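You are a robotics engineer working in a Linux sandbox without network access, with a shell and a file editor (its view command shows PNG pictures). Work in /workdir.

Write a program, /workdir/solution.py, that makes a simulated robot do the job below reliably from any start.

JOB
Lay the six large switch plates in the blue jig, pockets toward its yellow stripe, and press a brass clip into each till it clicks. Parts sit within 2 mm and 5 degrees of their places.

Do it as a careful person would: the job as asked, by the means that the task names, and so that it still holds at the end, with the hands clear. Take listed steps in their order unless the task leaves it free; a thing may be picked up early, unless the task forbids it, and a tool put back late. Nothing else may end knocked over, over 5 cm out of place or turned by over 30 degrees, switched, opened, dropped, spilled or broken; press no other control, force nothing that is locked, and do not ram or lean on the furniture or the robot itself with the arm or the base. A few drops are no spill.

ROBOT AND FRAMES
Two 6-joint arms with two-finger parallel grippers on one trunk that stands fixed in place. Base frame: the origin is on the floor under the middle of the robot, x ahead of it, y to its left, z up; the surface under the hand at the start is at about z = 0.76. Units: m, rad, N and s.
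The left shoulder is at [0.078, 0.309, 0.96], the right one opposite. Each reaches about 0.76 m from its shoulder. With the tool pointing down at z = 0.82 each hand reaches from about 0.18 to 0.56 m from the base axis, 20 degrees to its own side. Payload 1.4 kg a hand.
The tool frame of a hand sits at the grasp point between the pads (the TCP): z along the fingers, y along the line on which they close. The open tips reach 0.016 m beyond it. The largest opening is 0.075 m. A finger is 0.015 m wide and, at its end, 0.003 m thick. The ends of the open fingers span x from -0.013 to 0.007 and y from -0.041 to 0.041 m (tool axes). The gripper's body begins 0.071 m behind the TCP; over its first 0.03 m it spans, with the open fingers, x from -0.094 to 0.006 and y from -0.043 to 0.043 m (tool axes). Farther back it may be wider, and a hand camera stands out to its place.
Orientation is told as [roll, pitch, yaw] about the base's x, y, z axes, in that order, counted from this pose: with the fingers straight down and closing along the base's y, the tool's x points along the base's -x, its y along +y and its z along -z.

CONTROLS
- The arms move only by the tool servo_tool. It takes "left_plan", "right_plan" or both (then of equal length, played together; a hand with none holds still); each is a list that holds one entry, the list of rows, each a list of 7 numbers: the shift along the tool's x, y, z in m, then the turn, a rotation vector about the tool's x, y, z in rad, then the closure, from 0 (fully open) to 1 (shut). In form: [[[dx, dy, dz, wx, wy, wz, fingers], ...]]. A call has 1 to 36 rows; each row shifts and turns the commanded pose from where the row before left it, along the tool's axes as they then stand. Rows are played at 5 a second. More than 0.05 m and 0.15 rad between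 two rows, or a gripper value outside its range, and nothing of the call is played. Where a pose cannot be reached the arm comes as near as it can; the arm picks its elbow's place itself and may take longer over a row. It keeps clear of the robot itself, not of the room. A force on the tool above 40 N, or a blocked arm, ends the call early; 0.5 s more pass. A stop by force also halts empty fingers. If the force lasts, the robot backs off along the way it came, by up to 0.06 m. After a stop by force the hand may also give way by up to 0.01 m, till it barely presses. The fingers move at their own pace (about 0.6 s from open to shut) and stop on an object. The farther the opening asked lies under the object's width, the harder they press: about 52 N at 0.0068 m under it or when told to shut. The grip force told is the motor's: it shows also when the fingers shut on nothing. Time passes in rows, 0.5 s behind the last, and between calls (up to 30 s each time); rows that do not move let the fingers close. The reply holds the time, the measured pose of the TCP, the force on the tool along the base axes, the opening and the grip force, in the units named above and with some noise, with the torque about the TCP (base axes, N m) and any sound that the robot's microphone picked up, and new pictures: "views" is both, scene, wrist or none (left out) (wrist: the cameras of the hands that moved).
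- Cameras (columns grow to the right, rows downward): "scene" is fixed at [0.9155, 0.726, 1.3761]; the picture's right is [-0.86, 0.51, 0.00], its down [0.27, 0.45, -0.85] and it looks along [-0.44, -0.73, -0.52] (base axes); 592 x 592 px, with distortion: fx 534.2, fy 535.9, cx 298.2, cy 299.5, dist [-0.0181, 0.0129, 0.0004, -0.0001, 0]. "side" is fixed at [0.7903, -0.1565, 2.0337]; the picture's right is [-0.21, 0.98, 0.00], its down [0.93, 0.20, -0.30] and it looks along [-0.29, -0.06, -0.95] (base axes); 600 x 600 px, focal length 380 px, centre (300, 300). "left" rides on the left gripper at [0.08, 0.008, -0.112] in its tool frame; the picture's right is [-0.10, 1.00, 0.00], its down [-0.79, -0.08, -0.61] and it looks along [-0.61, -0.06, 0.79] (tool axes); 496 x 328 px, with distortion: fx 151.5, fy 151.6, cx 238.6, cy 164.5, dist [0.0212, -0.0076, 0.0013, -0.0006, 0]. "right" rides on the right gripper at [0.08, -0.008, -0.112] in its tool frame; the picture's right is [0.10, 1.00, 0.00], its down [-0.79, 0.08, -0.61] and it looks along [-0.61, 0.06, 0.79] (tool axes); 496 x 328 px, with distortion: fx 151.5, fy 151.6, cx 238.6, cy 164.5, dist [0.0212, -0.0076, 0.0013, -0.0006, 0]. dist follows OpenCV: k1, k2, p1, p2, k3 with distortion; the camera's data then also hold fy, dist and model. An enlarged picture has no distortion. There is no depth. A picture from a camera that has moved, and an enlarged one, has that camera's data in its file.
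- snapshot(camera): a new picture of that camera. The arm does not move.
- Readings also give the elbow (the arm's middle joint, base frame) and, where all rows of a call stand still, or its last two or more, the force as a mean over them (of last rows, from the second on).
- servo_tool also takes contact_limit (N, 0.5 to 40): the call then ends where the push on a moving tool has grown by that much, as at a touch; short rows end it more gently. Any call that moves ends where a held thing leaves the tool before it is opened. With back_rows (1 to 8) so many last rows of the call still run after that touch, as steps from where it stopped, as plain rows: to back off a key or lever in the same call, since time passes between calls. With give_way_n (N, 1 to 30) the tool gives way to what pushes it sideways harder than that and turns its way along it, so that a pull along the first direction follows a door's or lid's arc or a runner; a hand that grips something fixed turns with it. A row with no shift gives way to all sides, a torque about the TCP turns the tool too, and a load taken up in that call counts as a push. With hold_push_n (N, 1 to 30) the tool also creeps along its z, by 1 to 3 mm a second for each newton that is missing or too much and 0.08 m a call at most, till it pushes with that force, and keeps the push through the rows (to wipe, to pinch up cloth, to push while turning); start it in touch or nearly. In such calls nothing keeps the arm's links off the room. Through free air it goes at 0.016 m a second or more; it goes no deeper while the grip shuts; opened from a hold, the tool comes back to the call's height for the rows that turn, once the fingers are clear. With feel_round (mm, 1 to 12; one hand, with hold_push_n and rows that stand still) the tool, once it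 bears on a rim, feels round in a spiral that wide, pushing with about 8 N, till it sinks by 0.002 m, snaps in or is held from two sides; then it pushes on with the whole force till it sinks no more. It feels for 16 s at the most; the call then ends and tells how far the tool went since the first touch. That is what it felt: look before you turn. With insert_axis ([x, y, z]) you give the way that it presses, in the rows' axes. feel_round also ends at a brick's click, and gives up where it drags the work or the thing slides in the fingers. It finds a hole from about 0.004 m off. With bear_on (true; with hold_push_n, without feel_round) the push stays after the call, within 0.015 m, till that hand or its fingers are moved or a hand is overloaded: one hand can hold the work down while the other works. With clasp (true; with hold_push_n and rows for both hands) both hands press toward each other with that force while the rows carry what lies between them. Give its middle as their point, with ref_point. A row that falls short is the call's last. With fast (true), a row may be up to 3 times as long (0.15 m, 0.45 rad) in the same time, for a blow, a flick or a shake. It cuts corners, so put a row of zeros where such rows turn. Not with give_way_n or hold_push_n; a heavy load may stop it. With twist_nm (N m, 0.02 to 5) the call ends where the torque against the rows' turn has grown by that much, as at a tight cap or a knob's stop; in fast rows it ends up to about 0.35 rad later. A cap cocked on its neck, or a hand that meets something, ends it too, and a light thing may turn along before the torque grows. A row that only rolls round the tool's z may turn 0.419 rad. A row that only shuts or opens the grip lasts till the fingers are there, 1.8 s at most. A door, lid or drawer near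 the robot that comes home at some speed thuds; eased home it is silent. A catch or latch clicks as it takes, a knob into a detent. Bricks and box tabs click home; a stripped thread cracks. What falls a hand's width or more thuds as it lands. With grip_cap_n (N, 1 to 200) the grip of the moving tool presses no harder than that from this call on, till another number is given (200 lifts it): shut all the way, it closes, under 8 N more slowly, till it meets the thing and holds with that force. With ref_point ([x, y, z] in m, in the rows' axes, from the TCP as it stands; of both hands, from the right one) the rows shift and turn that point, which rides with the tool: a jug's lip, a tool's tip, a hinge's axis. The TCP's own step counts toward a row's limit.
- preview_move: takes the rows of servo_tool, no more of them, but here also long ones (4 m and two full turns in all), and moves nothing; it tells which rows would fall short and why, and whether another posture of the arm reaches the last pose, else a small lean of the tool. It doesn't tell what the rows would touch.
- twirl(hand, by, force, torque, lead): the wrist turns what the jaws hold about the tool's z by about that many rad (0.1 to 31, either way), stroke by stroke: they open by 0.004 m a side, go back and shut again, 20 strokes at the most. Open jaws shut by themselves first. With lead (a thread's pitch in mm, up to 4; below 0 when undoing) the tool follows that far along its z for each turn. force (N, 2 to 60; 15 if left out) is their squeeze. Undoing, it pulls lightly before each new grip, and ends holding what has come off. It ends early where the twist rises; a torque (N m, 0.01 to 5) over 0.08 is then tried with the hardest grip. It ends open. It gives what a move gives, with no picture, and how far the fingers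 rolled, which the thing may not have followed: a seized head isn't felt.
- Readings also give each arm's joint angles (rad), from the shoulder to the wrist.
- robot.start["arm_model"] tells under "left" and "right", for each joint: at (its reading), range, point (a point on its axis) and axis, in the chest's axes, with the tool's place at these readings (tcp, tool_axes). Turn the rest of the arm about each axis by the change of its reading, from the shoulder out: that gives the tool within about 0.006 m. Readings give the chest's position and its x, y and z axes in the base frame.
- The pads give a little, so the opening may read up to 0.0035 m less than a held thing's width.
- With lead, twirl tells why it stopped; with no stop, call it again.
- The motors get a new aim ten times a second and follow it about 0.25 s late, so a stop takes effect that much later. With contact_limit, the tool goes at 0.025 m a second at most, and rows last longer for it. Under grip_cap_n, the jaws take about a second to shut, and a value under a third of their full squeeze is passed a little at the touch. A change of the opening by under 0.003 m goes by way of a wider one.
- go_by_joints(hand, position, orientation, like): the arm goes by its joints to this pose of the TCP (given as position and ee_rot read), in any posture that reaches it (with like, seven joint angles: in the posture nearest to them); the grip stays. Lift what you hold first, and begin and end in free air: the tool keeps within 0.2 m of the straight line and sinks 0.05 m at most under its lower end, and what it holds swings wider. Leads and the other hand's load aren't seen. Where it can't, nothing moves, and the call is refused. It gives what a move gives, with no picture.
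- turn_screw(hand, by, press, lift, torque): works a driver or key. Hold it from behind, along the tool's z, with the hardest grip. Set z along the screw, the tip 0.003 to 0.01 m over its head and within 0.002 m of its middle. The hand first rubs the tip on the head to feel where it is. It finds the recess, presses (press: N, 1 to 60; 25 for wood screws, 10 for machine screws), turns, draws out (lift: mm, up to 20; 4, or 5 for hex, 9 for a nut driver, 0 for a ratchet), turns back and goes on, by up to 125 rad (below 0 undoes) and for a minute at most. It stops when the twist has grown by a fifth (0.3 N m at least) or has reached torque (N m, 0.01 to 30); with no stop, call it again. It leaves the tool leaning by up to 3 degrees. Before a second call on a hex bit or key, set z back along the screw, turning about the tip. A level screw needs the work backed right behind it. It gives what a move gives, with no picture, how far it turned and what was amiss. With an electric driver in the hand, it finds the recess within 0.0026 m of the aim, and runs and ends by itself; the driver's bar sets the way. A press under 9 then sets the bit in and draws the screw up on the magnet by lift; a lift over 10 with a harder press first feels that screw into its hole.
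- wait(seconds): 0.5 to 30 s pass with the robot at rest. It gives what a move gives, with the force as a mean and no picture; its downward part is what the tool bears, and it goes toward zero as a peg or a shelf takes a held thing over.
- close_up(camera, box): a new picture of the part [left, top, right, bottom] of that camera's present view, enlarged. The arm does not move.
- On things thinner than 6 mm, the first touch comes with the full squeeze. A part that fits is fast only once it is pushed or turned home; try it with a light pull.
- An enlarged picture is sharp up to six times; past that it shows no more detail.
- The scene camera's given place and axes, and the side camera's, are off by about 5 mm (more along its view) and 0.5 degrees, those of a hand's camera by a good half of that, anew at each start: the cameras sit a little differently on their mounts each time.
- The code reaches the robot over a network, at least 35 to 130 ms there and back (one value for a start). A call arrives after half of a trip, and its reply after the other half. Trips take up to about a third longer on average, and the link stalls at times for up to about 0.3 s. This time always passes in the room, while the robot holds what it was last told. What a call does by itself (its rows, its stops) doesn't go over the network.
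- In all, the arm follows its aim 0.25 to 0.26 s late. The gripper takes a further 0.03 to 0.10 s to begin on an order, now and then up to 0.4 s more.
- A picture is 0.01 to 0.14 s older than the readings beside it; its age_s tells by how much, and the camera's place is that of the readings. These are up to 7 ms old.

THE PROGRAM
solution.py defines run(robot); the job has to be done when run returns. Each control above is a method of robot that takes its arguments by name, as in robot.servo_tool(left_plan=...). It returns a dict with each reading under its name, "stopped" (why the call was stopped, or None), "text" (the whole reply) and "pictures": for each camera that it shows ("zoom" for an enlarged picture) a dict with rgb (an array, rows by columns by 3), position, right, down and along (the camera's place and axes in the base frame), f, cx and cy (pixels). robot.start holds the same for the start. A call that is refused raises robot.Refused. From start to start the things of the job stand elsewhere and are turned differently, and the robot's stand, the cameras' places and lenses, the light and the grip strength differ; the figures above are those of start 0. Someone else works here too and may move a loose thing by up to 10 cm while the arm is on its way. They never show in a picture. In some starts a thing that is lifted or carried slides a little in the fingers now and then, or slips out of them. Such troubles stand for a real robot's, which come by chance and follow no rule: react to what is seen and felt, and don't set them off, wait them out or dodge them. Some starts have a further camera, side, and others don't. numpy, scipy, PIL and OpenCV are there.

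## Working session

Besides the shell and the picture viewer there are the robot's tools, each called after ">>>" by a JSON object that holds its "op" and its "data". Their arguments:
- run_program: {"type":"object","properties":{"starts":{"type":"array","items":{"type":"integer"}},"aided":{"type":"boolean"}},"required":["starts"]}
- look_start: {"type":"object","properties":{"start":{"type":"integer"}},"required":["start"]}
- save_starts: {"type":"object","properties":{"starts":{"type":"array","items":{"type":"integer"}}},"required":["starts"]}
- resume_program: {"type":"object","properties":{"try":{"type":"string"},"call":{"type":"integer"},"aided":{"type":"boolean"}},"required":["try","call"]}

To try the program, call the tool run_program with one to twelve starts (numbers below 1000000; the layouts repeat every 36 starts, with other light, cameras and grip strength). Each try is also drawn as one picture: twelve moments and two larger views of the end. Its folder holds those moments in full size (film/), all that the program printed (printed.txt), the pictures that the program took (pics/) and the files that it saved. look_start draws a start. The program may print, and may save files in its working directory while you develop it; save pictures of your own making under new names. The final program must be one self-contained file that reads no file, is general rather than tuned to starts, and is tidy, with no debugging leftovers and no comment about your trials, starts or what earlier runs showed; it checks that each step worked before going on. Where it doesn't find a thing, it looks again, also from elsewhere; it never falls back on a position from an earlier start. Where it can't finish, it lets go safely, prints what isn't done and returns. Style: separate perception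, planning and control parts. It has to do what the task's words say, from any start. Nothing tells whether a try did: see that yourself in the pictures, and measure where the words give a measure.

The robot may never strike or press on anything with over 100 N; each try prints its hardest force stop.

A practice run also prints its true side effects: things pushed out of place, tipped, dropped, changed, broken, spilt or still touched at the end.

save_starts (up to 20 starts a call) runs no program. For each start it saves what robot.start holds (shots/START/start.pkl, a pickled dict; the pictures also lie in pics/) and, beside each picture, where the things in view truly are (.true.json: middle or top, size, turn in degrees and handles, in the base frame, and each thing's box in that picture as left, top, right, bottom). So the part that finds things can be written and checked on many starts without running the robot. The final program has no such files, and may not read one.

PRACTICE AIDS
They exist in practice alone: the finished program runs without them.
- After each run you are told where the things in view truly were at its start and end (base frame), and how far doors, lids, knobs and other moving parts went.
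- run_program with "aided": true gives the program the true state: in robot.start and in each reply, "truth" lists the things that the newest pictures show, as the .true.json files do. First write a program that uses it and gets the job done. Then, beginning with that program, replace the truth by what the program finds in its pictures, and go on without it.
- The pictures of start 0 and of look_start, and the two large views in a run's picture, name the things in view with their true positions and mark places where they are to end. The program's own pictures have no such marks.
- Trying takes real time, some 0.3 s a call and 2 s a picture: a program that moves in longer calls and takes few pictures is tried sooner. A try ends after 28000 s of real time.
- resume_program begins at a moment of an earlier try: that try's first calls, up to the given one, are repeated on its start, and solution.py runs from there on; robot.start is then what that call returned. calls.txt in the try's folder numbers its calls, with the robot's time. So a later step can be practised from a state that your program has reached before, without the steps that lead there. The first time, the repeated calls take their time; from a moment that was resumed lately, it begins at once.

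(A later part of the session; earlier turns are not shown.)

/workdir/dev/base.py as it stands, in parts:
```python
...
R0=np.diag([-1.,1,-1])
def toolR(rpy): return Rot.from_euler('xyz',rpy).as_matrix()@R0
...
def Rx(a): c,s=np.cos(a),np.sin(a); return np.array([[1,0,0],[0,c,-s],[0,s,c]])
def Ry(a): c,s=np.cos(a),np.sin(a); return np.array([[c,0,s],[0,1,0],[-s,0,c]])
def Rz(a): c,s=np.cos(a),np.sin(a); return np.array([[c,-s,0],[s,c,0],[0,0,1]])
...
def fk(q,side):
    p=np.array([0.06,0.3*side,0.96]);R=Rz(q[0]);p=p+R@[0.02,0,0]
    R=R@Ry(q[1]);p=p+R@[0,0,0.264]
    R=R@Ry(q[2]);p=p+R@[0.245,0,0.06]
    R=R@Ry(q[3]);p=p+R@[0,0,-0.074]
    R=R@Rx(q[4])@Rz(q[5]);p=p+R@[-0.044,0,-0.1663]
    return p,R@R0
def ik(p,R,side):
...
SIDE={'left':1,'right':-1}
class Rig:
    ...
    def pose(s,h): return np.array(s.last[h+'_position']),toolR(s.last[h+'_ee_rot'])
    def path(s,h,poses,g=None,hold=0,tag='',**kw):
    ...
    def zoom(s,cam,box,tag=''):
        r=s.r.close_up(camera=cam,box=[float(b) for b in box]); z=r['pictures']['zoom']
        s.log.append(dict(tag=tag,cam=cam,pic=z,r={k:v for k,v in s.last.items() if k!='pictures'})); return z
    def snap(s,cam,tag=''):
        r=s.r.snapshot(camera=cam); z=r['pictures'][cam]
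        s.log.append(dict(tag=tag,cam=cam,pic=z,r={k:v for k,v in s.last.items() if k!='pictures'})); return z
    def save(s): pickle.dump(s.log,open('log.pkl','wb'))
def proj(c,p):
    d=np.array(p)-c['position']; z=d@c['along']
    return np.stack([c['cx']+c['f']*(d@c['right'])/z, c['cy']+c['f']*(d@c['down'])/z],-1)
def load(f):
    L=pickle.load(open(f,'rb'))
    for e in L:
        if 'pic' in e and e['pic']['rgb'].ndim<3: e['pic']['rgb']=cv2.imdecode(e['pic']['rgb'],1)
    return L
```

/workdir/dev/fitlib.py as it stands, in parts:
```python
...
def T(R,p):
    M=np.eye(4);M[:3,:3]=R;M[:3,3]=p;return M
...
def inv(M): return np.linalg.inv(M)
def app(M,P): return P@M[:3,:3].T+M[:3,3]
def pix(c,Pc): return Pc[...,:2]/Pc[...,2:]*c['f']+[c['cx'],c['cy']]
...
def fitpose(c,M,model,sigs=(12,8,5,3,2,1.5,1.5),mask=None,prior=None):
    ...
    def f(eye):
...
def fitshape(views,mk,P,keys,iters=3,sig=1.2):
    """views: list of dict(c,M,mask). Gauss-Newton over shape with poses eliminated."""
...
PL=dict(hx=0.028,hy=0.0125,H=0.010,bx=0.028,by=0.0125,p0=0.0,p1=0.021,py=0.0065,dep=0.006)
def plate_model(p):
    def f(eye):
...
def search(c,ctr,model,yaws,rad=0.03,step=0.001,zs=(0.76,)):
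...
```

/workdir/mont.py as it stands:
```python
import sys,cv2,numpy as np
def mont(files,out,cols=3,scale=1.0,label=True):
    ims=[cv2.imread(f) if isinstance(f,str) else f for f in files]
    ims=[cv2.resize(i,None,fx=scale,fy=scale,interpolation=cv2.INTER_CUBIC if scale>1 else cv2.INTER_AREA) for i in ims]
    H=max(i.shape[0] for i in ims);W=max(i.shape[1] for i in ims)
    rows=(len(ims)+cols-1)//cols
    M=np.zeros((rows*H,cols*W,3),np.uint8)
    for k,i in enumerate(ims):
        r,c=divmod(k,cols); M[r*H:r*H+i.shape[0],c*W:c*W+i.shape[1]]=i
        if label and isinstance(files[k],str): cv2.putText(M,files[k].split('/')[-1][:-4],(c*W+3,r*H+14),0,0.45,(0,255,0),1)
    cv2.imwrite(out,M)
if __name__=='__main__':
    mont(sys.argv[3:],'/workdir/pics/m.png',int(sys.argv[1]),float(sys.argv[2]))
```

View /workdir/pics/m.png

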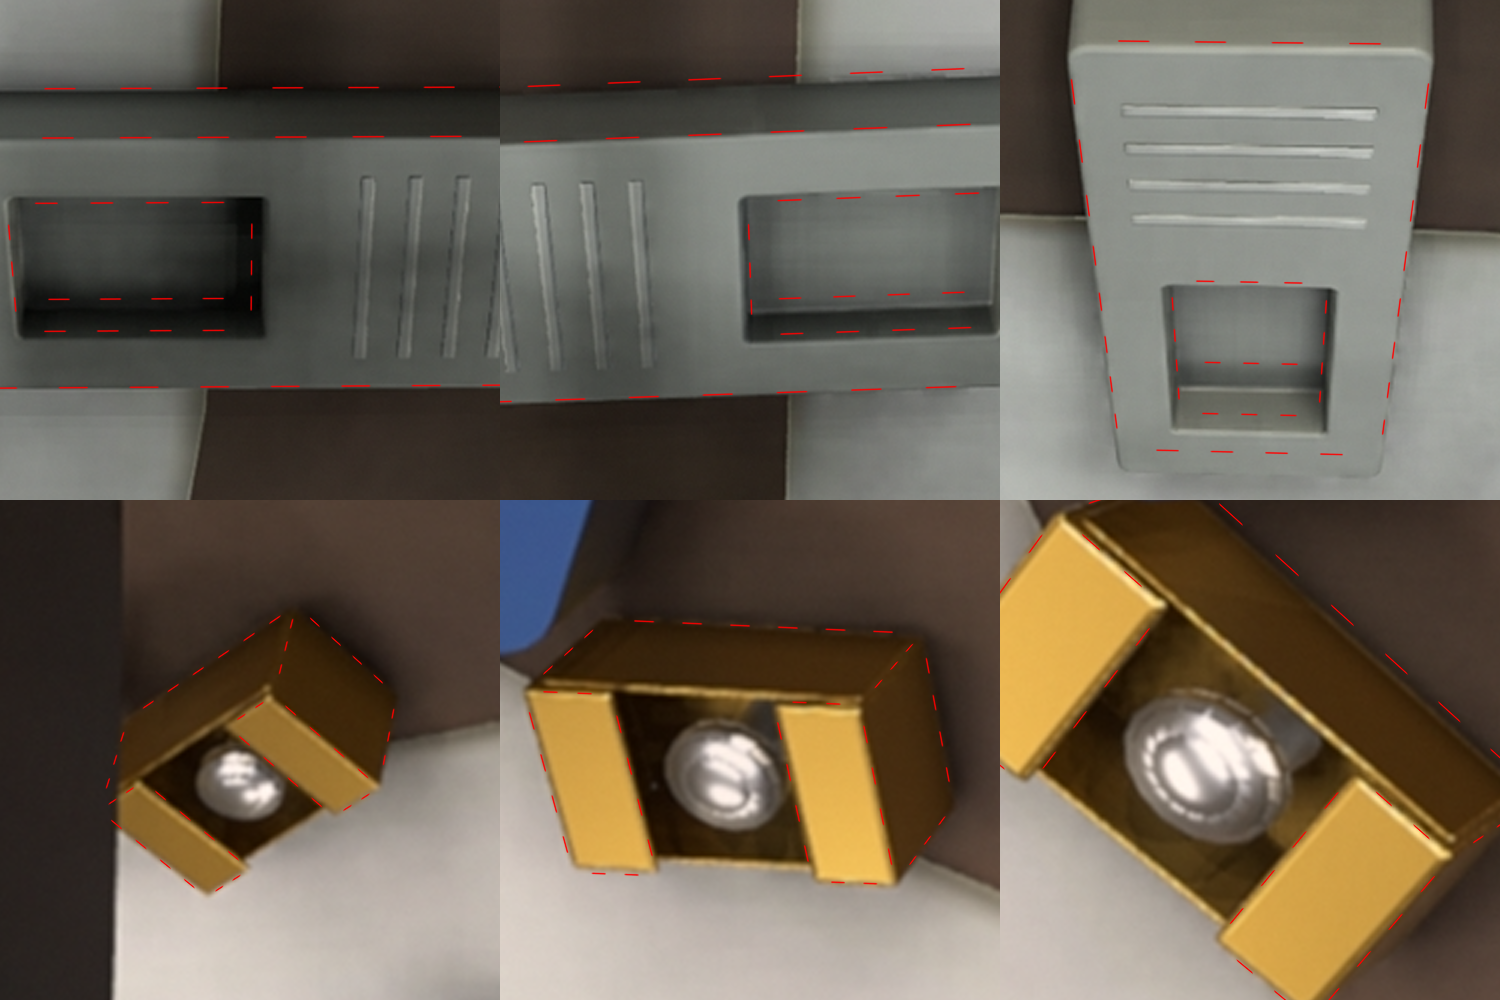

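```bash
cd /workdir; cat > dev/a7.py <<'EOF'
exec(open('/workdir/dev/fitlib.py').read())
V=pickle.load(open('/workdir/dev/objfits.pkl','rb'))
PL.update(p0=0,p1=0.022,py=0.007,dep=0.005)
for v in V['right']:
    sc,M=search(v['c'],np.array([0.437,-0.311]),plate_model(PL),np.radians(5+np.arange(-6,7,2)),zs=(0.754,0.757,0.76,0.763,0.766))
    v['M'],q,_=fitpose(v['c'],M,plate_model(PL),sigs=(6,4,3,2,2)); print(round(sc,2),round(q,2),end=';')
P=fitshape(V['right'],plate_model,PL,[k for k in PL if k not in('hx',)],sig=2.5,iters=4)
def rectify(v,z,k=12,hx=32,hy=16):
    gx,gy=np.meshgrid(np.arange(-hx,hx,1/k),np.arange(-hy,hy,1/k)); P=np.stack([gx/1e3,gy/1e3,0*gx+z],-1)
    U=pix(v['c'],app(v['M'],P)).astype(np.float32)-.5; im=cv2.remap(v['c']['rgb'][...,::-1],U[...,0],U[...,1],cv2.INTER_CUBIC)
    for x in range(0,2*hx,1): cv2.line(im,(x*k,0),(x*k,5+10*((x-hx)%5==0)+10*(x==hx)),(0,255,0))
    for x in range(0,2*hy,1): cv2.line(im,(0,x*k),(5+10*((x-hy)%5==0)+10*(x==hy),x*k),(0,255,0))
    return im
ims=[rectify(V['right'][i],P['H']) for i in(4,5)]
def side(v,ax,k=24):
    eye=inv(v['M'])[:3,3]; gx,gz=np.meshgrid(np.arange(-16,16,1/k),np.arange(14,-2,-1/k))
    P=np.stack([gx,0*gx+6.5*np.sign(eye[1]),gz] if ax else [0*gx+10.5*np.sign(eye[0]),gx,gz],-1)/1e3
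    U=pix(v['c'],app(v['M'],P)).astype(np.float32)-.5; im=cv2.remap(v['c']['rgb'][...,::-1],U[...,0],U[...,1],cv2.INTER_CUBIC)
    im=(np.sqrt(im/255.)*255).astype(np.uint8)
    for x in range(0,32,1): cv2.line(im,(x*k,0),(x*k,5+10*((x-16)%5==0)),(0,255,0))
    for x in range(0,16,1): cv2.line(im,(0,x*k),(5+10*((14-x)%5==0),x*k),(0,255,0))
    return im
E=np.array([inv(v['M'])[:3,3] for v in V['left']]); E/=np.linalg.norm(E,axis=1,keepdims=True)
ims+=[side(V['left'][np.argmax(abs(E[:,1]))],1),side(V['left'][np.argmax(abs(E[:,0]))],0)]
mont(ims,'/workdir/pics/m.png',2,1)
EOF
python3 dev/a7.py 2>&1 | sed 's/np.float64//g'
```

```text
0.64 0.76;0.67 0.65;0.72 0.58;0.71 0.56;0.72 0.67;0.66 0.68;0.64 0.52;{'hx': 28.0, 'hy': (12.56), 'H': (10.82), 'bx': (27.14), 'by': (12.3), 'p0': (0.02), 'p1': (22.16), 'py': (7.1), 'dep': (5.15)} mad 0.351
{'hx': 28.0, 'hy': (12.56), 'H': (11.01), 'bx': (27.1), 'by': (12.28), 'p0': (-0.22), 'p1': (22.0), 'py': (7.12), 'dep': (5.21)} mad 0.308
{'hx': 28.0, 'hy': (12.5), 'H': (11.06), 'bx': (27.09), 'by': (12.18), 'p0': (-0.51), 'p1': (21.61), 'py': (7.09), 'dep': (5.24)} mad 0.272
{'hx': 28.0, 'hy': (12.39), 'H': (11.07), 'bx': (27.14), 'by': (12.07), 'p0': (-0.87), 'p1': (21.16), 'py': (7.05), 'dep': (5.26)} mad 0.226
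```

View /workdir/pics/m.png

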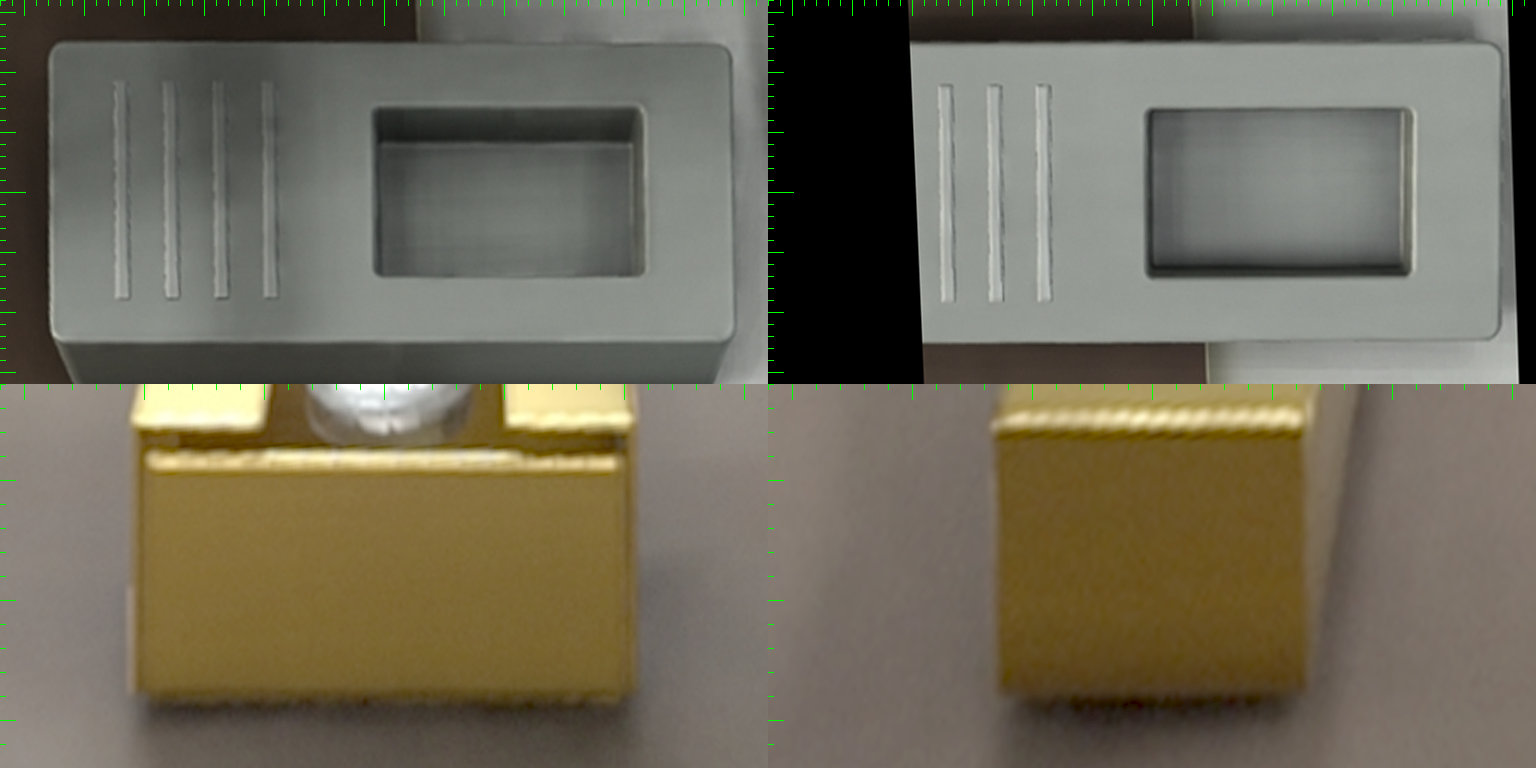

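```bash
cd /workdir; sed -i 's/PL.update(.*/PL.update(p0=-0.0014,p1=0.0208,py=0.0071,dep=0.005)/' dev/a7.py; python3 dev/a7.py 2>&1 | sed 's/np.float64//g'
cat > dev/e3.py <<'EOF'
def box_for(c,pts,minw=82.7,margin=1.1):
    u=proj(c,pts); lo,hi=u.min(0),u.max(0); m=(lo+hi)/2; H,W=c['rgb'].shape[:2]
    w=max((hi-lo)[0]*margin,(hi-lo)[1]*margin*W/H,minw if W!=H else W/6); w=min(w,W); h=w*H/W
    m=np.clip(m,[w/2,h/2],[W-w/2,H-h/2])
    return [m[0]-w/2,m[1]-h/2,m[0]+w/2,m[1]+h/2]
def jmove(g,h,q,**kw):
    sd=SIDE[h]; q0=ik(*g.cmd[h],sd); n=int(np.ceil(max(np.abs(q-q0).sum()/0.12,1)))
    P=[fk(q0+(q-q0)*(i+1)/n,sd) for i in range(n)]
    for k in range(0,n,30):
        r=g.path(h,P[k:k+30],hold=2*(k+30>=n),**kw)
        if 'out of reach' in r['text'] or r['stopped']: print(r['text']); g.cmd[h]=g.pose(h)
def run(robot):
    g=Rig(robot); st=robot.start
    jmove(g,'left',np.array([0.9,0.1,0,-0.1,0,0]))
    h='right'; sd=-1
    for cn in('scene',):
      c=st['pictures'][cn]
      for p,yaw in(([0.47,-0.2,0.85],None),([0.47,-0.2,0.85],-0.7)):
        p=np.array(p); d=c['position']-p; y=np.arctan2(d[1],d[0])-np.pi/2 if yaw is None else yaw
        el=np.arctan2(d[2],np.hypot(*d[:2])) if yaw is None else 0
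        R=Rz(y)@Rx(el)@R0; q=ik(p,R,sd); print(q)
        jmove(g,h,q,g=1.0); g.path(h,[],hold=4); pp,RR=g.pose(h)
        g.zoom(cn,box_for(c,np.array([pp-RR[:,2]*0.02])),'fingside')
        g.zoom(cn,box_for(c,np.array([pp-RR[:,2]*0.08]),margin=1,minw=1)+np.array([-50,-50,50,50]),'fingside')
    for h,sd in SIDE.items():
        jmove(g,h,ik(np.array([0.47,-0.25 if sd<0 else 0.1,0.87]),Rz(0)@Ry(-0.2)@R0,sd),g=1.0)
        for cl in(0,0.3,0.6,0.85,1.0):
            g.path(h,[],g=cl,hold=5)
            g.zoom(h,[195,115,195+88,115+58.2],'fing')
        for cl in(1.0,0.6,0):
            g.path(h,[],g=cl,hold=5)
            g.zoom(h,[120,110,360,110+158.7],'fingwide')
        # survey views
        for b,r,z,pit in((0.0,0.40,0.97,0.3),(-sd*0.45,0.40,0.97,0.3),(sd*0.3,0.40,0.97,0.3)):
            p=np.array([0.06,0.3*sd,z])+Rz(b)@[r,0,0]
            q=ik(p,Rz(b)@Ry(-pit*0)@R0,sd); print(q)
            jmove(g,h,q,g=1.0); g.snap(h,'survey')
            g.zoom(h,[140,30,338,30+131],'survey')
        jmove(g,h,np.array([0.9*sd,0.1,0,-0.1,0,0]))
    c=st['pictures']['scene']
    for ctr in([0.55,-0.4,0.77],[0.55,-0.12,0.77],[0.5,0.15,0.77],[0.5,0.4,0.77]):
        for cn in('scene','side'):
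            g.zoom(cn,box_for(st['pictures'][cn],np.array([np.array(ctr)+[a*0.15,b*0.14,0] for a in(-1,1) for b in(-1,1)])),'fixed')
    for e in g.log:
        if 'pic' in e: e['pic']['rgb']=cv2.imencode('.png',e['pic']['rgb'])[1]
    g.save()
EOF
cat dev/base.py dev/e3.py > solution.py
```

```text
0.67 0.85;0.68 0.81;0.76 0.7;0.74 0.9;0.81 0.82;0.76 0.84;0.63 0.54;{'hx': 28.0, 'hy': (12.49), 'H': (9.92), 'bx': (27.74), 'by': (12.42), 'p0': (-1.39), 'p1': (20.76), 'py': (7.09), 'dep': (4.99)} mad 0.265
{'hx': 28.0, 'hy': (12.49), 'H': (9.91), 'bx': (27.64), 'by': (12.37), 'p0': (-1.38), 'p1': (20.75), 'py': (7.09), 'dep': (4.99)} mad 0.231
{'hx': 28.0, 'hy': (12.5), 'H': (9.94), 'bx': (27.52), 'by': (12.33), 'p0': (-1.38), 'p1': (20.74), 'py': (7.09), 'dep': (4.98)} mad 0.228
{'hx': 28.0, 'hy': (12.5), 'H': (10.0), 'bx': (27.45), 'by': (12.3), 'p0': (-1.38), 'p1': (20.74), 'py': (7.09), 'dep': (4.97)} mad 0.216
```

>>> {"op": "run_program", "data": {"starts": [2,7]}}

```text
start 2: the program crashed; ended at 3 s after 1 calls; force stops 0; side effects: none; picture: runs/007_start2/film.png
truly, at the start (base frame, m): large switch plate middle [0.554, -0.145, 0.765], turned -128.0 degrees; large switch plate middle [0.481, -0.341, 0.765], turned 20.0 degrees; large switch plate middle [0.576, -0.392, 0.765], turned -147.0 degrees; large switch plate middle [0.634, -0.205, 0.765], turned -123.0 degrees; large switch plate middle [0.524, -0.479, 0.765], turned -125.0 degrees; large switch plate middle [0.531, -0.236, 0.765], turned 52.0 degrees; brass contact clip middle [0.51, -0.08, 0.766], turned -23.0 degrees; brass contact clip middle [0.553, 0.333, 0.766], turned -25.0 degrees; brass contact clip middle [0.54, 0.17, 0.766], turned 167.0 degrees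; brass contact clip middle [0.504, -0.026, 0.766], turned 87.0 degrees; brass contact clip middle [0.664, 0.167, 0.766], turned -122.0 degrees; brass contact clip middle [0.714, 0.104, 0.766], turned -10.0 degrees; contact clip middle [0.56, -0.058, 0.765], turned 129.0 degrees; contact clip middle [0.566, -0.046, 0.765], turned 108.0 degrees; contact clip middle [0.577, -0.06, 0.765], turned 106.0 degrees; contact clip middle [0.563, -0.03, 0.765], turned -134.0 degrees
truly, at the end (base frame, m): large switch plate middle [0.554, -0.145, 0.765], turned -128.0 degrees; large switch plate middle [0.481, -0.341, 0.765], turned 20.0 degrees; large switch plate middle [0.576, -0.392, 0.765], turned -147.0 degrees; large switch plate middle [0.634, -0.205, 0.765], turned -123.0 degrees; large switch plate middle [0.524, -0.479, 0.765], turned -125.0 degrees; large switch plate middle [0.531, -0.236, 0.765], turned 52.0 degrees; brass contact clip middle [0.51, -0.08, 0.766], turned -23.0 degrees; brass contact clip middle [0.553, 0.333, 0.766], turned -25.0 degrees; brass contact clip middle [0.54, 0.17, 0.766], turned 167.0 degrees; brass contact clip middle [0.504, -0.026, 0.766], turned 87.0 degrees; brass contact clip middle [0.664, 0.167, 0.766], turned -122.0 degrees; brass contact clip middle [0.714, 0.104, 0.766], turned -10.0 degrees; contact clip middle [0.56, -0.058, 0.765], turned 129.0 degrees; contact clip middle [0.566, -0.046, 0.765], turned 108.0 degrees; contact clip middle [0.577, -0.06, 0.765], turned 106.0 degrees; contact clip middle [0.563, -0.03, 0.765], turned -134.0 degrees
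[ 0.0691  0.8103 -0.3021 -0.532   0.4291 -0.0571]
Traceback (most recent call last):
  File "solution.py", line 86, in run
    jmove(g,h,q,g=1.0); g.path(h,[],hold=4); pp,RR=g.pose(h)
    ~~~~~^^^^^^^^^^^^^
TypeError: jmove() got multiple values for argument 'g'

start 7: the program crashed; ended at 3 s after 1 calls; force stops 0; side effects: none; picture: runs/007_start7/film.png
truly, at the start (base frame, m): large switch plate middle [0.617, -0.157, 0.765], turned -72.0 degrees; large switch plate middle [0.491, -0.298, 0.765], turned 17.0 degrees; large switch plate middle [0.61, -0.52, 0.765], turned -119.0 degrees; large switch plate middle [0.54, -0.141, 0.765], turned -161.0 degrees; large switch plate middle [0.62, -0.388, 0.765], turned -125.0 degrees; large switch plate middle [0.492, -0.41, 0.765], turned 161.0 degrees; brass contact clip middle [0.573, 0.308, 0.766], turned 95.0 degrees; brass contact clip middle [0.368, 0.17, 0.766], turned 115.0 degrees; brass contact clip middle [0.491, 0.16, 0.766], turned 146.0 degrees; brass contact clip middle [0.541, 0.111, 0.766], turned 125.0 degrees; brass contact clip middle [0.62, 0.23, 0.766], turned 84.0 degrees; brass contact clip middle [0.559, 0.243, 0.766], turned 146.0 degrees
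truly, at the end (base frame, m): large switch plate middle [0.617, -0.157, 0.765], turned -72.0 degrees; large switch plate middle [0.491, -0.298, 0.765], turned 17.0 degrees; large switch plate middle [0.61, -0.52, 0.765], turned -119.0 degrees; large switch plate middle [0.54, -0.141, 0.765], turned -161.0 degrees; large switch plate middle [0.62, -0.388, 0.765], turned -125.0 degrees; large switch plate middle [0.492, -0.41, 0.765], turned 161.0 degrees; brass contact clip middle [0.573, 0.308, 0.766], turned 95.0 degrees; brass contact clip middle [0.368, 0.17, 0.766], turned 115.0 degrees; brass contact clip middle [0.491, 0.16, 0.766], turned 146.0 degrees; brass contact clip middle [0.541, 0.111, 0.766], turned 125.0 degrees; brass contact clip middle [0.62, 0.23, 0.766], turned 84.0 degrees; brass contact clip middle [0.559, 0.243, 0.766], turned 146.0 degrees
[ 0.1034  0.8157 -0.3358 -0.5006  0.334  -0.0631]
Traceback (most recent call last):
  File "solution.py", line 86, in run
    jmove(g,h,q,g=1.0); g.path(h,[],hold=4); pp,RR=g.pose(h)
    ~~~~~^^^^^^^^^^^^^
TypeError: jmove() got multiple values for argument 'g'
```

```bash
cd /workdir; python3 -c "
exec(open('dev/fitlib.py').read())
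ims=[]
for s in (2,7):
  L=load(f'runs/007_start{s}/log.pkl')
  for e in [e for e in L if e['tag']=='fingside'][:2]:
    c=e['pic']; r=e['r']; W=T(toolR(r['right_ee_rot']),r['right_position']); k=8 if len(ims)%2==0 else 2.8
    gx,gz=np.meshgrid(np.arange(-280,280)/k-15*(k>5),np.arange(-440,200)/k); P=app(W,np.stack([gx,0*gx,gz],-1)/1e3)
    U=proj(c,P).astype(np.float32)-.5; im=cv2.remap(c['rgb'][...,::-1],U[...,0],U[...,1],cv2.INTER_CUBIC); im=(np.sqrt(im/255.)*255).astype(np.uint8)
    for x in range(-200,200,10): 
        u=int((x+15*(k>5))*k+280); cv2.line(im,(u,0),(u,640 if x==0 else 10),(0,255,0)); v=int(x*k+440); cv2.line(im,(0,v),(560 if x==0 else 10,v),(0,255,0))
    ims.append(im)
mont(ims[:3],'pics/m.png',3,1)
"
```

```text
Traceback (most recent call last):
  File "<string>", line 5, in <module>
    L=load(f'runs/007_start{s}/log.pkl')
  File "<string>", line 61, in load
FileNotFoundError: [Errno 2] No such file or directory: 'runs/007_start2/log.pkl'
```

View /workdir/pics/m.png

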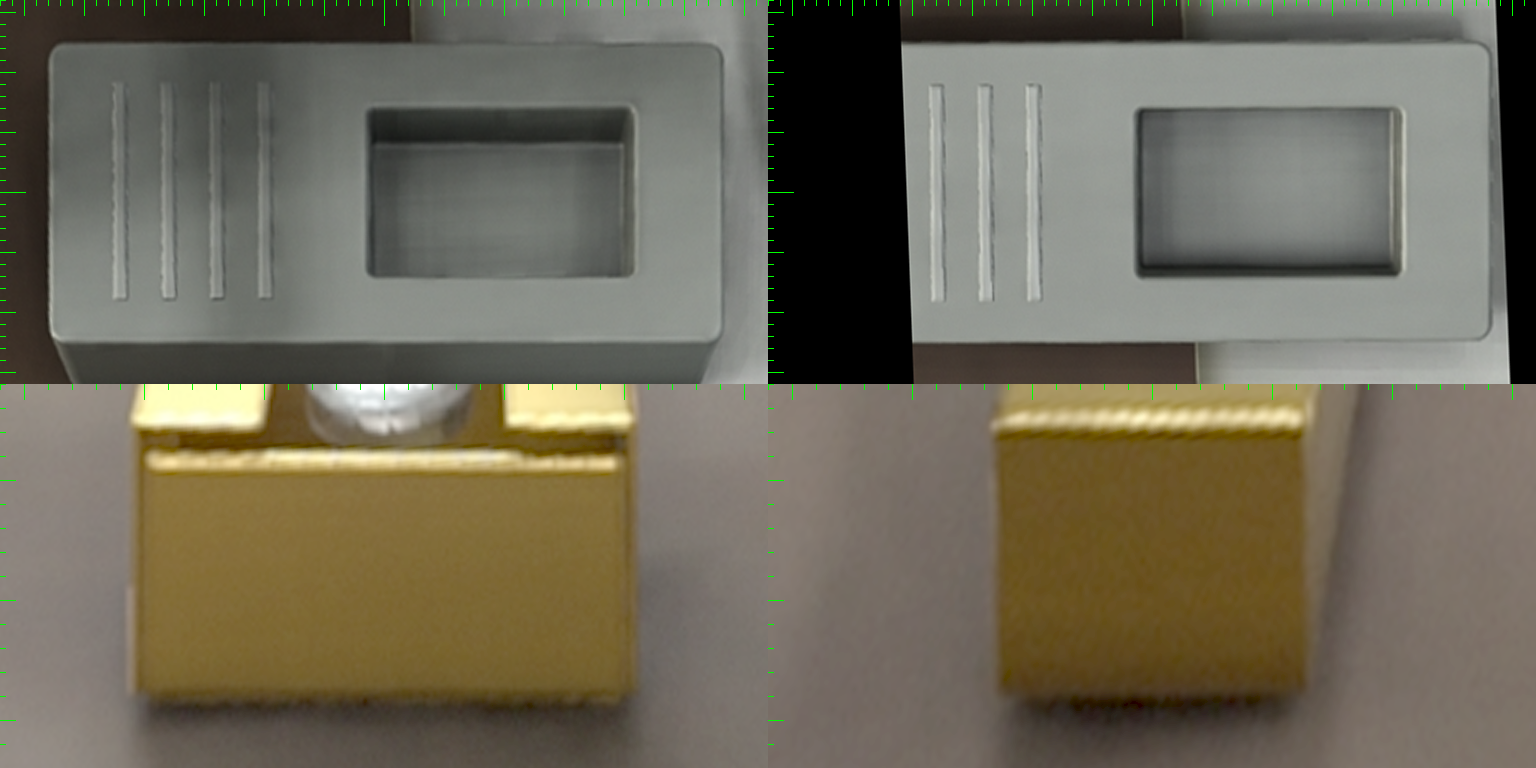

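```bash
cd /workdir; sed -i 's/^def jmove(g,h,q,\*\*kw):/def jmove(g,h,q,\/,**kw):/' dev/e3.py; sed -i 's/^PL=dict.*/PL=dict(hx=0.028,hy=0.0125,H=0.010,bx=0.0275,by=0.0123,p0=-0.0014,p1=0.0207,py=0.0071,dep=0.005)/' dev/fitlib.py
python3 - <<'EOF'
s=open('/workdir/dev/e3.py').read()
s=s.replace("    for e in g.log:\n        if 'pic'","""    rng=np.random.default_rng(int(st['left_position'][0]*1e4)); h='right'; sd=-1
    qn=ik(np.array([0.39,-0.05,0.80+0.02]),R0,sd); jmove(g,h,ik(np.array([0.39,-0.05,0.9]),R0,sd)); jmove(g,h,qn)
    D=np.array([4,14,9,9,8,9])*1e-3
    def qm(): return ik(*g.pose(h),sd)
    for k in range(110):
        q=qm(); a=rng.uniform(0.7,2.6,6)*D*np.sign(qn-q+rng.normal(0,0.006,6)); 
        g.path(h,[fk(q+a,sd),fk(q,sd)],tag='pulse'); g.log[-1].update(q0=q,a=a,q1=qm())
    for k in range(36):
        q=qm(); tg=qn+rng.normal(0,0.01,6); n=(8,12,18)[k%3]; per=(1,2)[k//3%2]
        amp=np.linspace(2.6,0.7,n) if per==1 else np.linspace(2.0,0.5,n)
        g.path(h,[fk(tg+D*amp[i]*(-1)**(i//per),sd) for i in range(n)]+[fk(tg,sd)],tag='dither'); g.log[-1].update(q0=q,tg=tg,n=n,per=per,q1=qm())
    for e in g.log:
        if 'pic'""")
open('/workdir/dev/e3.py','w').write(s)
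EOF
cat dev/base.py dev/e3.py > solution.py
```

```text
(no output)
```

>>> {"op": "run_program", "data": {"starts": [2,7]}}

```text
start 2: the program crashed; ended at 195 s after 184 calls; force stops 0; side effects: none; picture: runs/008_start2/film.png
truly, at the start (base frame, m): large switch plate middle [0.554, -0.145, 0.765], turned -128.0 degrees; large switch plate middle [0.481, -0.341, 0.765], turned 20.0 degrees; large switch plate middle [0.576, -0.392, 0.765], turned -147.0 degrees; large switch plate middle [0.634, -0.205, 0.765], turned -123.0 degrees; large switch plate middle [0.524, -0.479, 0.765], turned -125.0 degrees; large switch plate middle [0.531, -0.236, 0.765], turned 52.0 degrees; brass contact clip middle [0.51, -0.08, 0.766], turned -23.0 degrees; brass contact clip middle [0.553, 0.333, 0.766], turned -25.0 degrees; brass contact clip middle [0.54, 0.17, 0.766], turned 167.0 degrees; brass contact clip middle [0.504, -0.026, 0.766], turned 87.0 degrees; brass contact clip middle [0.664, 0.167, 0.766], turned -122.0 degrees; brass contact clip middle [0.714, 0.104, 0.766], turned -10.0 degrees; contact clip middle [0.56, -0.058, 0.765], turned 129.0 degrees; contact clip middle [0.566, -0.046, 0.765], turned 108.0 degrees; contact clip middle [0.577, -0.06, 0.765], turned 106.0 degrees; contact clip middle [0.563, -0.03, 0.765], turned -134.0 degrees
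truly, at the end (base frame, m): large switch plate middle [0.554, -0.145, 0.765], turned -128.0 degrees; large switch plate middle [0.481, -0.341, 0.765], turned 20.0 degrees; large switch plate middle [0.576, -0.392, 0.765], turned -147.0 degrees; large switch plate middle [0.634, -0.205, 0.765], turned -123.0 degrees; large switch plate middle [0.524, -0.479, 0.765], turned -125.0 degrees; large switch plate middle [0.531, -0.236, 0.765], turned 52.0 degrees; brass contact clip middle [0.51, -0.08, 0.766], turned -23.0 degrees; brass contact clip middle [0.553, 0.333, 0.766], turned -25.0 degrees; brass contact clip middle [0.54, 0.17, 0.766], turned 167.0 degrees; brass contact clip middle [0.504, -0.026, 0.766], turned 87.0 degrees; brass contact clip middle [0.664, 0.167, 0.766], turned -122.0 degrees; brass contact clip middle [0.714, 0.104, 0.766], turned -10.0 degrees; contact clip middle [0.56, -0.058, 0.765], turned 129.0 degrees; contact clip middle [0.563, -0.03, 0.765], turned -134.0 degrees; contact clip middle [0.566, -0.046, 0.765], turned 108.0 degrees; contact clip middle [0.577, -0.06, 0.765], turned 106.0 degrees
[ 0.0691  0.8103 -0.3021 -0.532   0.4291 -0.0571]
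[ 0.1601  0.7719 -0.2961 -0.4758 -0.     -0.8601]
[ 0.      0.7393 -0.7199 -0.0195 -0.      0.    ]
[-0.45    0.7393 -0.7199 -0.0195 -0.      0.    ]
[ 0.3     0.7393 -0.7199 -0.0195 -0.      0.    ]
[ 0.      0.7393 -0.7199 -0.0195 -0.      0.    ]
[ 0.45    0.7393 -0.7199 -0.0195 -0.     -0.    ]
[-0.3     0.7393 -0.7199 -0.0195 -0.     -0.    ]
Traceback (most recent call last):
  File "solution.py", line 118, in run
    g.path(h,[fk(tg+D*amp[i]*(-1)**(i//per),sd) for i in range(n)]+[fk(tg,sd)],tag='dither'); g.log[-1].update(q0=q,tg=tg,n=n,per=per,q1=qm())
    ~~~~~~^^^^^^^^^^^^^^^^^^^^^^^^^^^^^^^^^^^^^^^^^^^^^^^^^^^^^^^^^^^^^^^^^^^^^^^^^^^^^^^^^^
  File "solution.py", line 43, in path
    r=s.r.servo_tool(**kw); s.cmd[h]=(p0,Ra); s.last=r
Refused: row 2 steps farther than a row can; nothing moved

start 7: the program crashed; ended at 197 s after 184 calls; force stops 0; side effects: none; picture: runs/008_start7/film.png
truly, at the start (base frame, m): large switch plate middle [0.617, -0.157, 0.765], turned -72.0 degrees; large switch plate middle [0.491, -0.298, 0.765], turned 17.0 degrees; large switch plate middle [0.61, -0.52, 0.765], turned -119.0 degrees; large switch plate middle [0.54, -0.141, 0.765], turned -161.0 degrees; large switch plate middle [0.62, -0.388, 0.765], turned -125.0 degrees; large switch plate middle [0.492, -0.41, 0.765], turned 161.0 degrees; brass contact clip middle [0.573, 0.308, 0.766], turned 95.0 degrees; brass contact clip middle [0.368, 0.17, 0.766], turned 115.0 degrees; brass contact clip middle [0.491, 0.16, 0.766], turned 146.0 degrees; brass contact clip middle [0.541, 0.111, 0.766], turned 125.0 degrees; brass contact clip middle [0.62, 0.23, 0.766], turned 84.0 degrees; brass contact clip middle [0.559, 0.243,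 0.766], turned 146.0 degrees
truly, at the end (base frame, m): large switch plate middle [0.617, -0.157, 0.765], turned -72.0 degrees; large switch plate middle [0.491, -0.298, 0.765], turned 17.0 degrees; large switch plate middle [0.61, -0.52, 0.765], turned -119.0 degrees; large switch plate middle [0.54, -0.141, 0.765], turned -161.0 degrees; large switch plate middle [0.62, -0.388, 0.765], turned -125.0 degrees; large switch plate middle [0.492, -0.41, 0.765], turned 161.0 degrees; brass contact clip middle [0.573, 0.308, 0.766], turned 95.0 degrees; brass contact clip middle [0.368, 0.17, 0.766], turned 115.0 degrees; brass contact clip middle [0.491, 0.16, 0.766], turned 146.0 degrees; brass contact clip middle [0.541, 0.111, 0.766], turned 125.0 degrees; brass contact clip middle [0.62, 0.23, 0.766], turned 84.0 degrees; brass contact clip middle [0.559, 0.243, 0.766], turned 146.0 degrees; contact clip middle [0.56, -0.008, 0.765], turned 129.0 degrees; contact clip middle [0.566, 0.004, 0.765], turned 108.0 degrees; contact clip middle [0.563, 0.02, 0.765], turned -134.0 degrees; contact clip middle [0.577, -0.01, 0.765], turned 106.0 degrees
[ 0.1034  0.8157 -0.3358 -0.5006  0.334  -0.0631]
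[ 0.1601  0.7719 -0.2961 -0.4758 -0.     -0.8601]
[ 0.      0.7393 -0.7199 -0.0195 -0.      0.    ]
[-0.45    0.7393 -0.7199 -0.0195 -0.      0.    ]
[ 0.3     0.7393 -0.7199 -0.0195 -0.      0.    ]
t: 44.6
left_position: [0.4597, 0.2809, 0.9645]
left_ee_rot: [0.007, 0.002, -0.051]
left_force: [5.1, -0.4, 0.9]
left_torque: [0.03, 0.02, 0.02]
left_opening: 0.0
left_gripper_force: 39.3
left_joint angles: [0.051, 0.735, 0.0, 0.881, 1.527, 1.578, 0.002]
left_elbow: [0.2572, 0.2879, 1.1601]
left hand out of reach, approached as far as the arm can: row 4 (row 4: joint 4 at its end (1 is at the shoulder); short by 0.011 m and 0.035 rad)
right_position: [0.4696, -0.1998, 0.8445]
right_ee_rot: [-0.002, 0.012, -0.7]
right_force: [2.8, 0.5, 0.2]
right_torque: [0.04, 0.0, 0.04]
right_opening: 0.0
right_gripper_force: 39.3
right_joint angles: [0.157, 0.785, 0.0, 1.274, 1.091, 1.562, 0.857]
right_elbow: [0.2626, -0.2675, 1.1459]
left joints allow a turn about the tool's z of: [2.094, -2.094]
chest position: [-0.0002, -0.0, 0.9601]
chest axes: [[1.0, 0.0, 0.0], [0.0, 1.0, 0.0], [0.0, 0.0, 1.0]]
[ 0.      0.7393 -0.7199 -0.0195 -0.      0.    ]
[ 0.45    0.7393 -0.7199 -0.0195 -0.     -0.    ]
[-0.3     0.7393 -0.7199 -0.0195 -0.     -0.    ]
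Traceback (most recent call last):
  File "solution.py", line 118, in run
    g.path(h,[fk(tg+D*amp[i]*(-1)**(i//per),sd) for i in range(n)]+[fk(tg,sd)],tag='dither'); g.log[-1].update(q0=q,tg=tg,n=n,per=per,q1=qm())
    ~~~~~~^^^^^^^^^^^^^^^^^^^^^^^^^^^^^^^^^^^^^^^^^^^^^^^^^^^^^^^^^^^^^^^^^^^^^^^^^^^^^^^^^^
  File "solution.py", line 43, in path
    r=s.r.servo_tool(**kw); s.cmd[h]=(p0,Ra); s.last=r
Refused: row 2 steps farther than a row can; nothing moved
```

```bash
cd /workdir; python3 -c "
exec(open('dev/fitlib.py').read())
ims=[]
for s in (2,7):
  L=load(f'runs/008_start{s}/log.pkl')
  for e in [e for e in L if e['tag']=='fingside'][:2]:
    c=e['pic']; r=e['r']; W=T(toolR(r['right_ee_rot']),r['right_position']); k=8 if len(ims)%2==0 else 2.8
    gx,gz=np.meshgrid(np.arange(-280,280)/k-15*(k>5),np.arange(-440,200)/k); P=app(W,np.stack([gx,0*gx,gz],-1)/1e3)
    U=proj(c,P).astype(np.float32)-.5; im=cv2.remap(c['rgb'][...,::-1],U[...,0],U[...,1],cv2.INTER_CUBIC); im=(np.sqrt(im/255.)*255).astype(np.uint8)
    for x in range(-200,200,10): 
        u=int((x+15*(k>5))*k+280); cv2.line(im,(u,0),(u,640 if x==0 else 10),(0,255,0)); v=int(x*k+440); cv2.line(im,(0,v),(560 if x==0 else 10,v),(0,255,0))
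    ims.append(im)
  P=[e for e in L if e['tag']=='pulse']; A=np.array([e['a'] for e in P]); M=np.array([e['q1']-e['q0'] for e in P])*np.sign(A); D=np.array([4,14,9,9,8,9])*1e-3
  for j in range(6):
    print(s,j,' | '.join('%.1f: %.1f+-%.1f'%(b,*(f(M[abs(abs(A[:,j])/D[j]-b)<0.16,j])*1e3 for f in (np.mean,np.std))) for b in np.arange(0.86,2.6,0.32)))
  for per in (1,2):
    for n in (8,12,18):
      E=[e for e in L if e['tag']=='dither' and e['n']==n and e['per']==per]
      print(per,n,np.sqrt(np.mean([(e['q1']-e['tg'])**2 for e in E],0)).round(4)*1e3,np.sqrt(np.mean([(fk(e['q1'],-1)[0]-fk(e['tg'],-1)[0])**2 for e in E],0)).round(4)*1e3)
mont(ims[:3],'pics/m.png',3,1)
"
```

```text
Traceback (most recent call last):
  File "<string>", line 5, in <module>
    L=load(f'runs/008_start{s}/log.pkl')
  File "<string>", line 61, in load
FileNotFoundError: [Errno 2] No such file or directory: 'runs/008_start2/log.pkl'
```

View /workdir/pics/m.png

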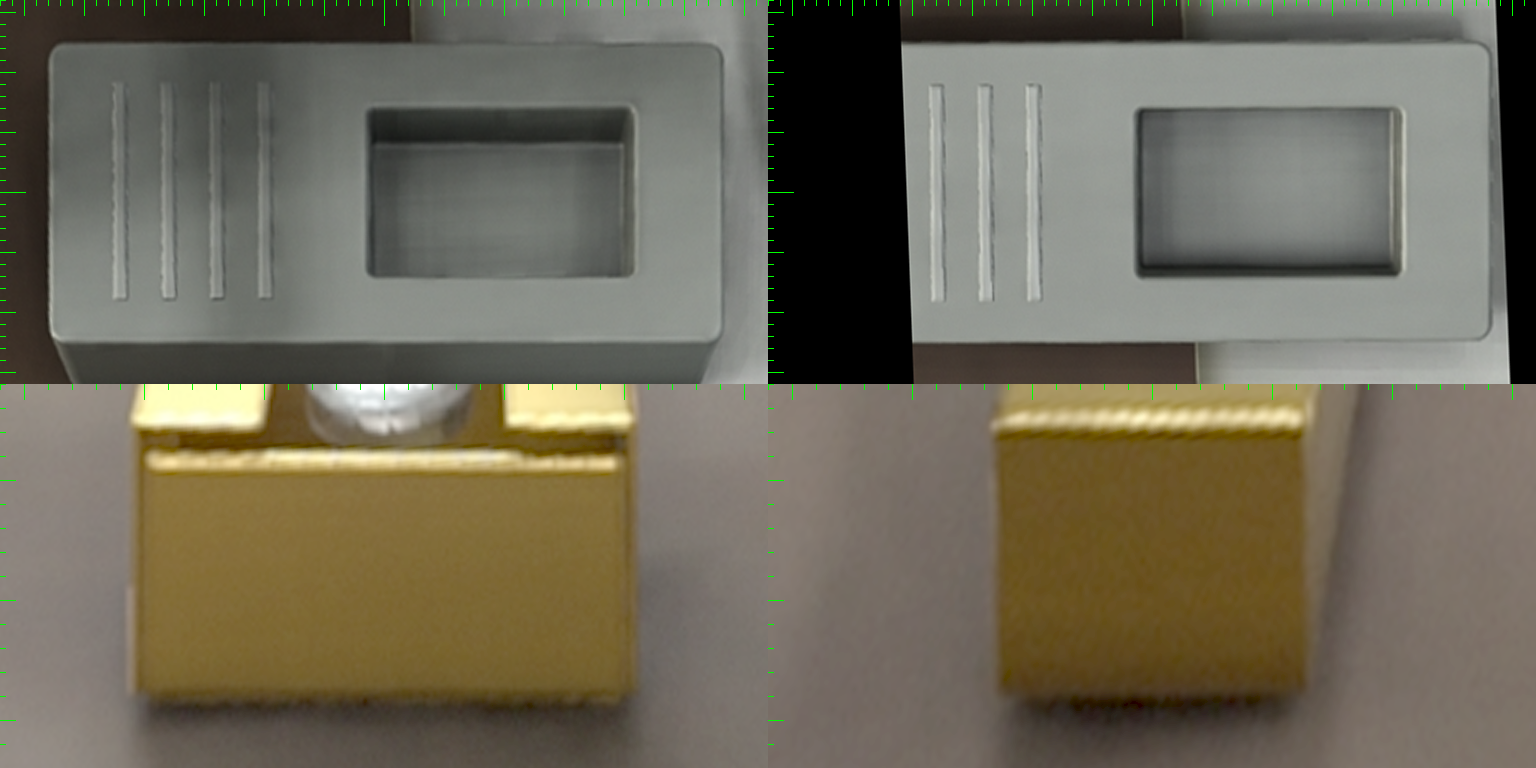

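```bash
cd /workdir; python3 - <<'EOF'
s=open('/workdir/dev/e3.py').read()
s=s.replace("def run(robot):\n    g=Rig(robot); st=robot.start","""def run(robot):
    g=Rig(robot)
    try: body(g,robot)
    finally:
        for e in g.log:
            if 'pic' in e: e['pic']['rgb']=cv2.imencode('.png',e['pic']['rgb'])[1]
        g.save()
def body(g,robot):
    st=robot.start""")
s=s[:s.rindex("    for e in g.log:")]
s=s.replace("fk(tg+D*amp[i]","fk(tg+D*np.array([1,1,-1,-1,1,1])*amp[i]").replace("Rz(b)@Ry(-pit*0)@R0,sd); print(q)","Rz(b)@Ry(-0.08)@R0,sd)").replace("range(110)","range(90)").replace("range(36)","range(24)")
open('/workdir/dev/e3.py','w').write(s)
EOF
cat dev/base.py dev/e3.py > solution.py
cat > dev/a8.py <<'EOF'
exec(open('dev/fitlib.py').read())
ims=[]
for s in (2,7):
  L=load(f'runs/009_start{s}/log.pkl')
  for e in [e for e in L if e['tag']=='fingside'][:2]:
    c=e['pic']; r=e['r']; W=T(toolR(r['right_ee_rot']),r['right_position']); k=8 if len(ims)%2==0 else 2.8
    gx,gz=np.meshgrid(np.arange(-280,280)/k-15*(k>5),np.arange(-440,200)/k); P=app(W,np.stack([gx,0*gx,gz],-1)/1e3)
    U=proj(c,P).astype(np.float32)-.5; im=cv2.remap(c['rgb'][...,::-1],U[...,0],U[...,1],cv2.INTER_CUBIC); im=(np.sqrt(im/255.)*255).astype(np.uint8)
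    for x in range(-200,200,10): 
        u=int((x+15*(k>5))*k+280); cv2.line(im,(u,0),(u,640 if x==0 else 10),(0,255,0)); v=int(x*k+440); cv2.line(im,(0,v),(560 if x==0 else 10,v),(0,255,0))
    ims.append(im)
  P=[e for e in L if e['tag']=='pulse']; A=np.array([e['a'] for e in P]); M=np.array([e['q1']-e['q0'] for e in P])*np.sign(A); D=np.array([4,14,9,9,8,9])*1e-3
  for j in range(6):
    print(s,j,' | '.join('%.1f: %.1f+-%.1f'%(b,*(f(M[abs(abs(A[:,j])/D[j]-b)<0.16,j])*1e3 for f in (np.mean,np.std))) for b in np.arange(0.86,2.6,0.32)))
  for per in (1,2):
    for n in (8,12,18):
      E=[e for e in L if e['tag']=='dither' and e['n']==n and e['per']==per]
      print(per,n,np.sqrt(np.mean([(e['q1']-e['tg'])**2 for e in E],0)).round(4)*1e3,np.sqrt(np.mean([(fk(e['q1'],-1)[0]-fk(e['tg'],-1)[0])**2 for e in E],0)).round(4)*1e3)
mont(ims[:3],'pics/m.png',3,1)
EOF
```

```text
(no output)
```

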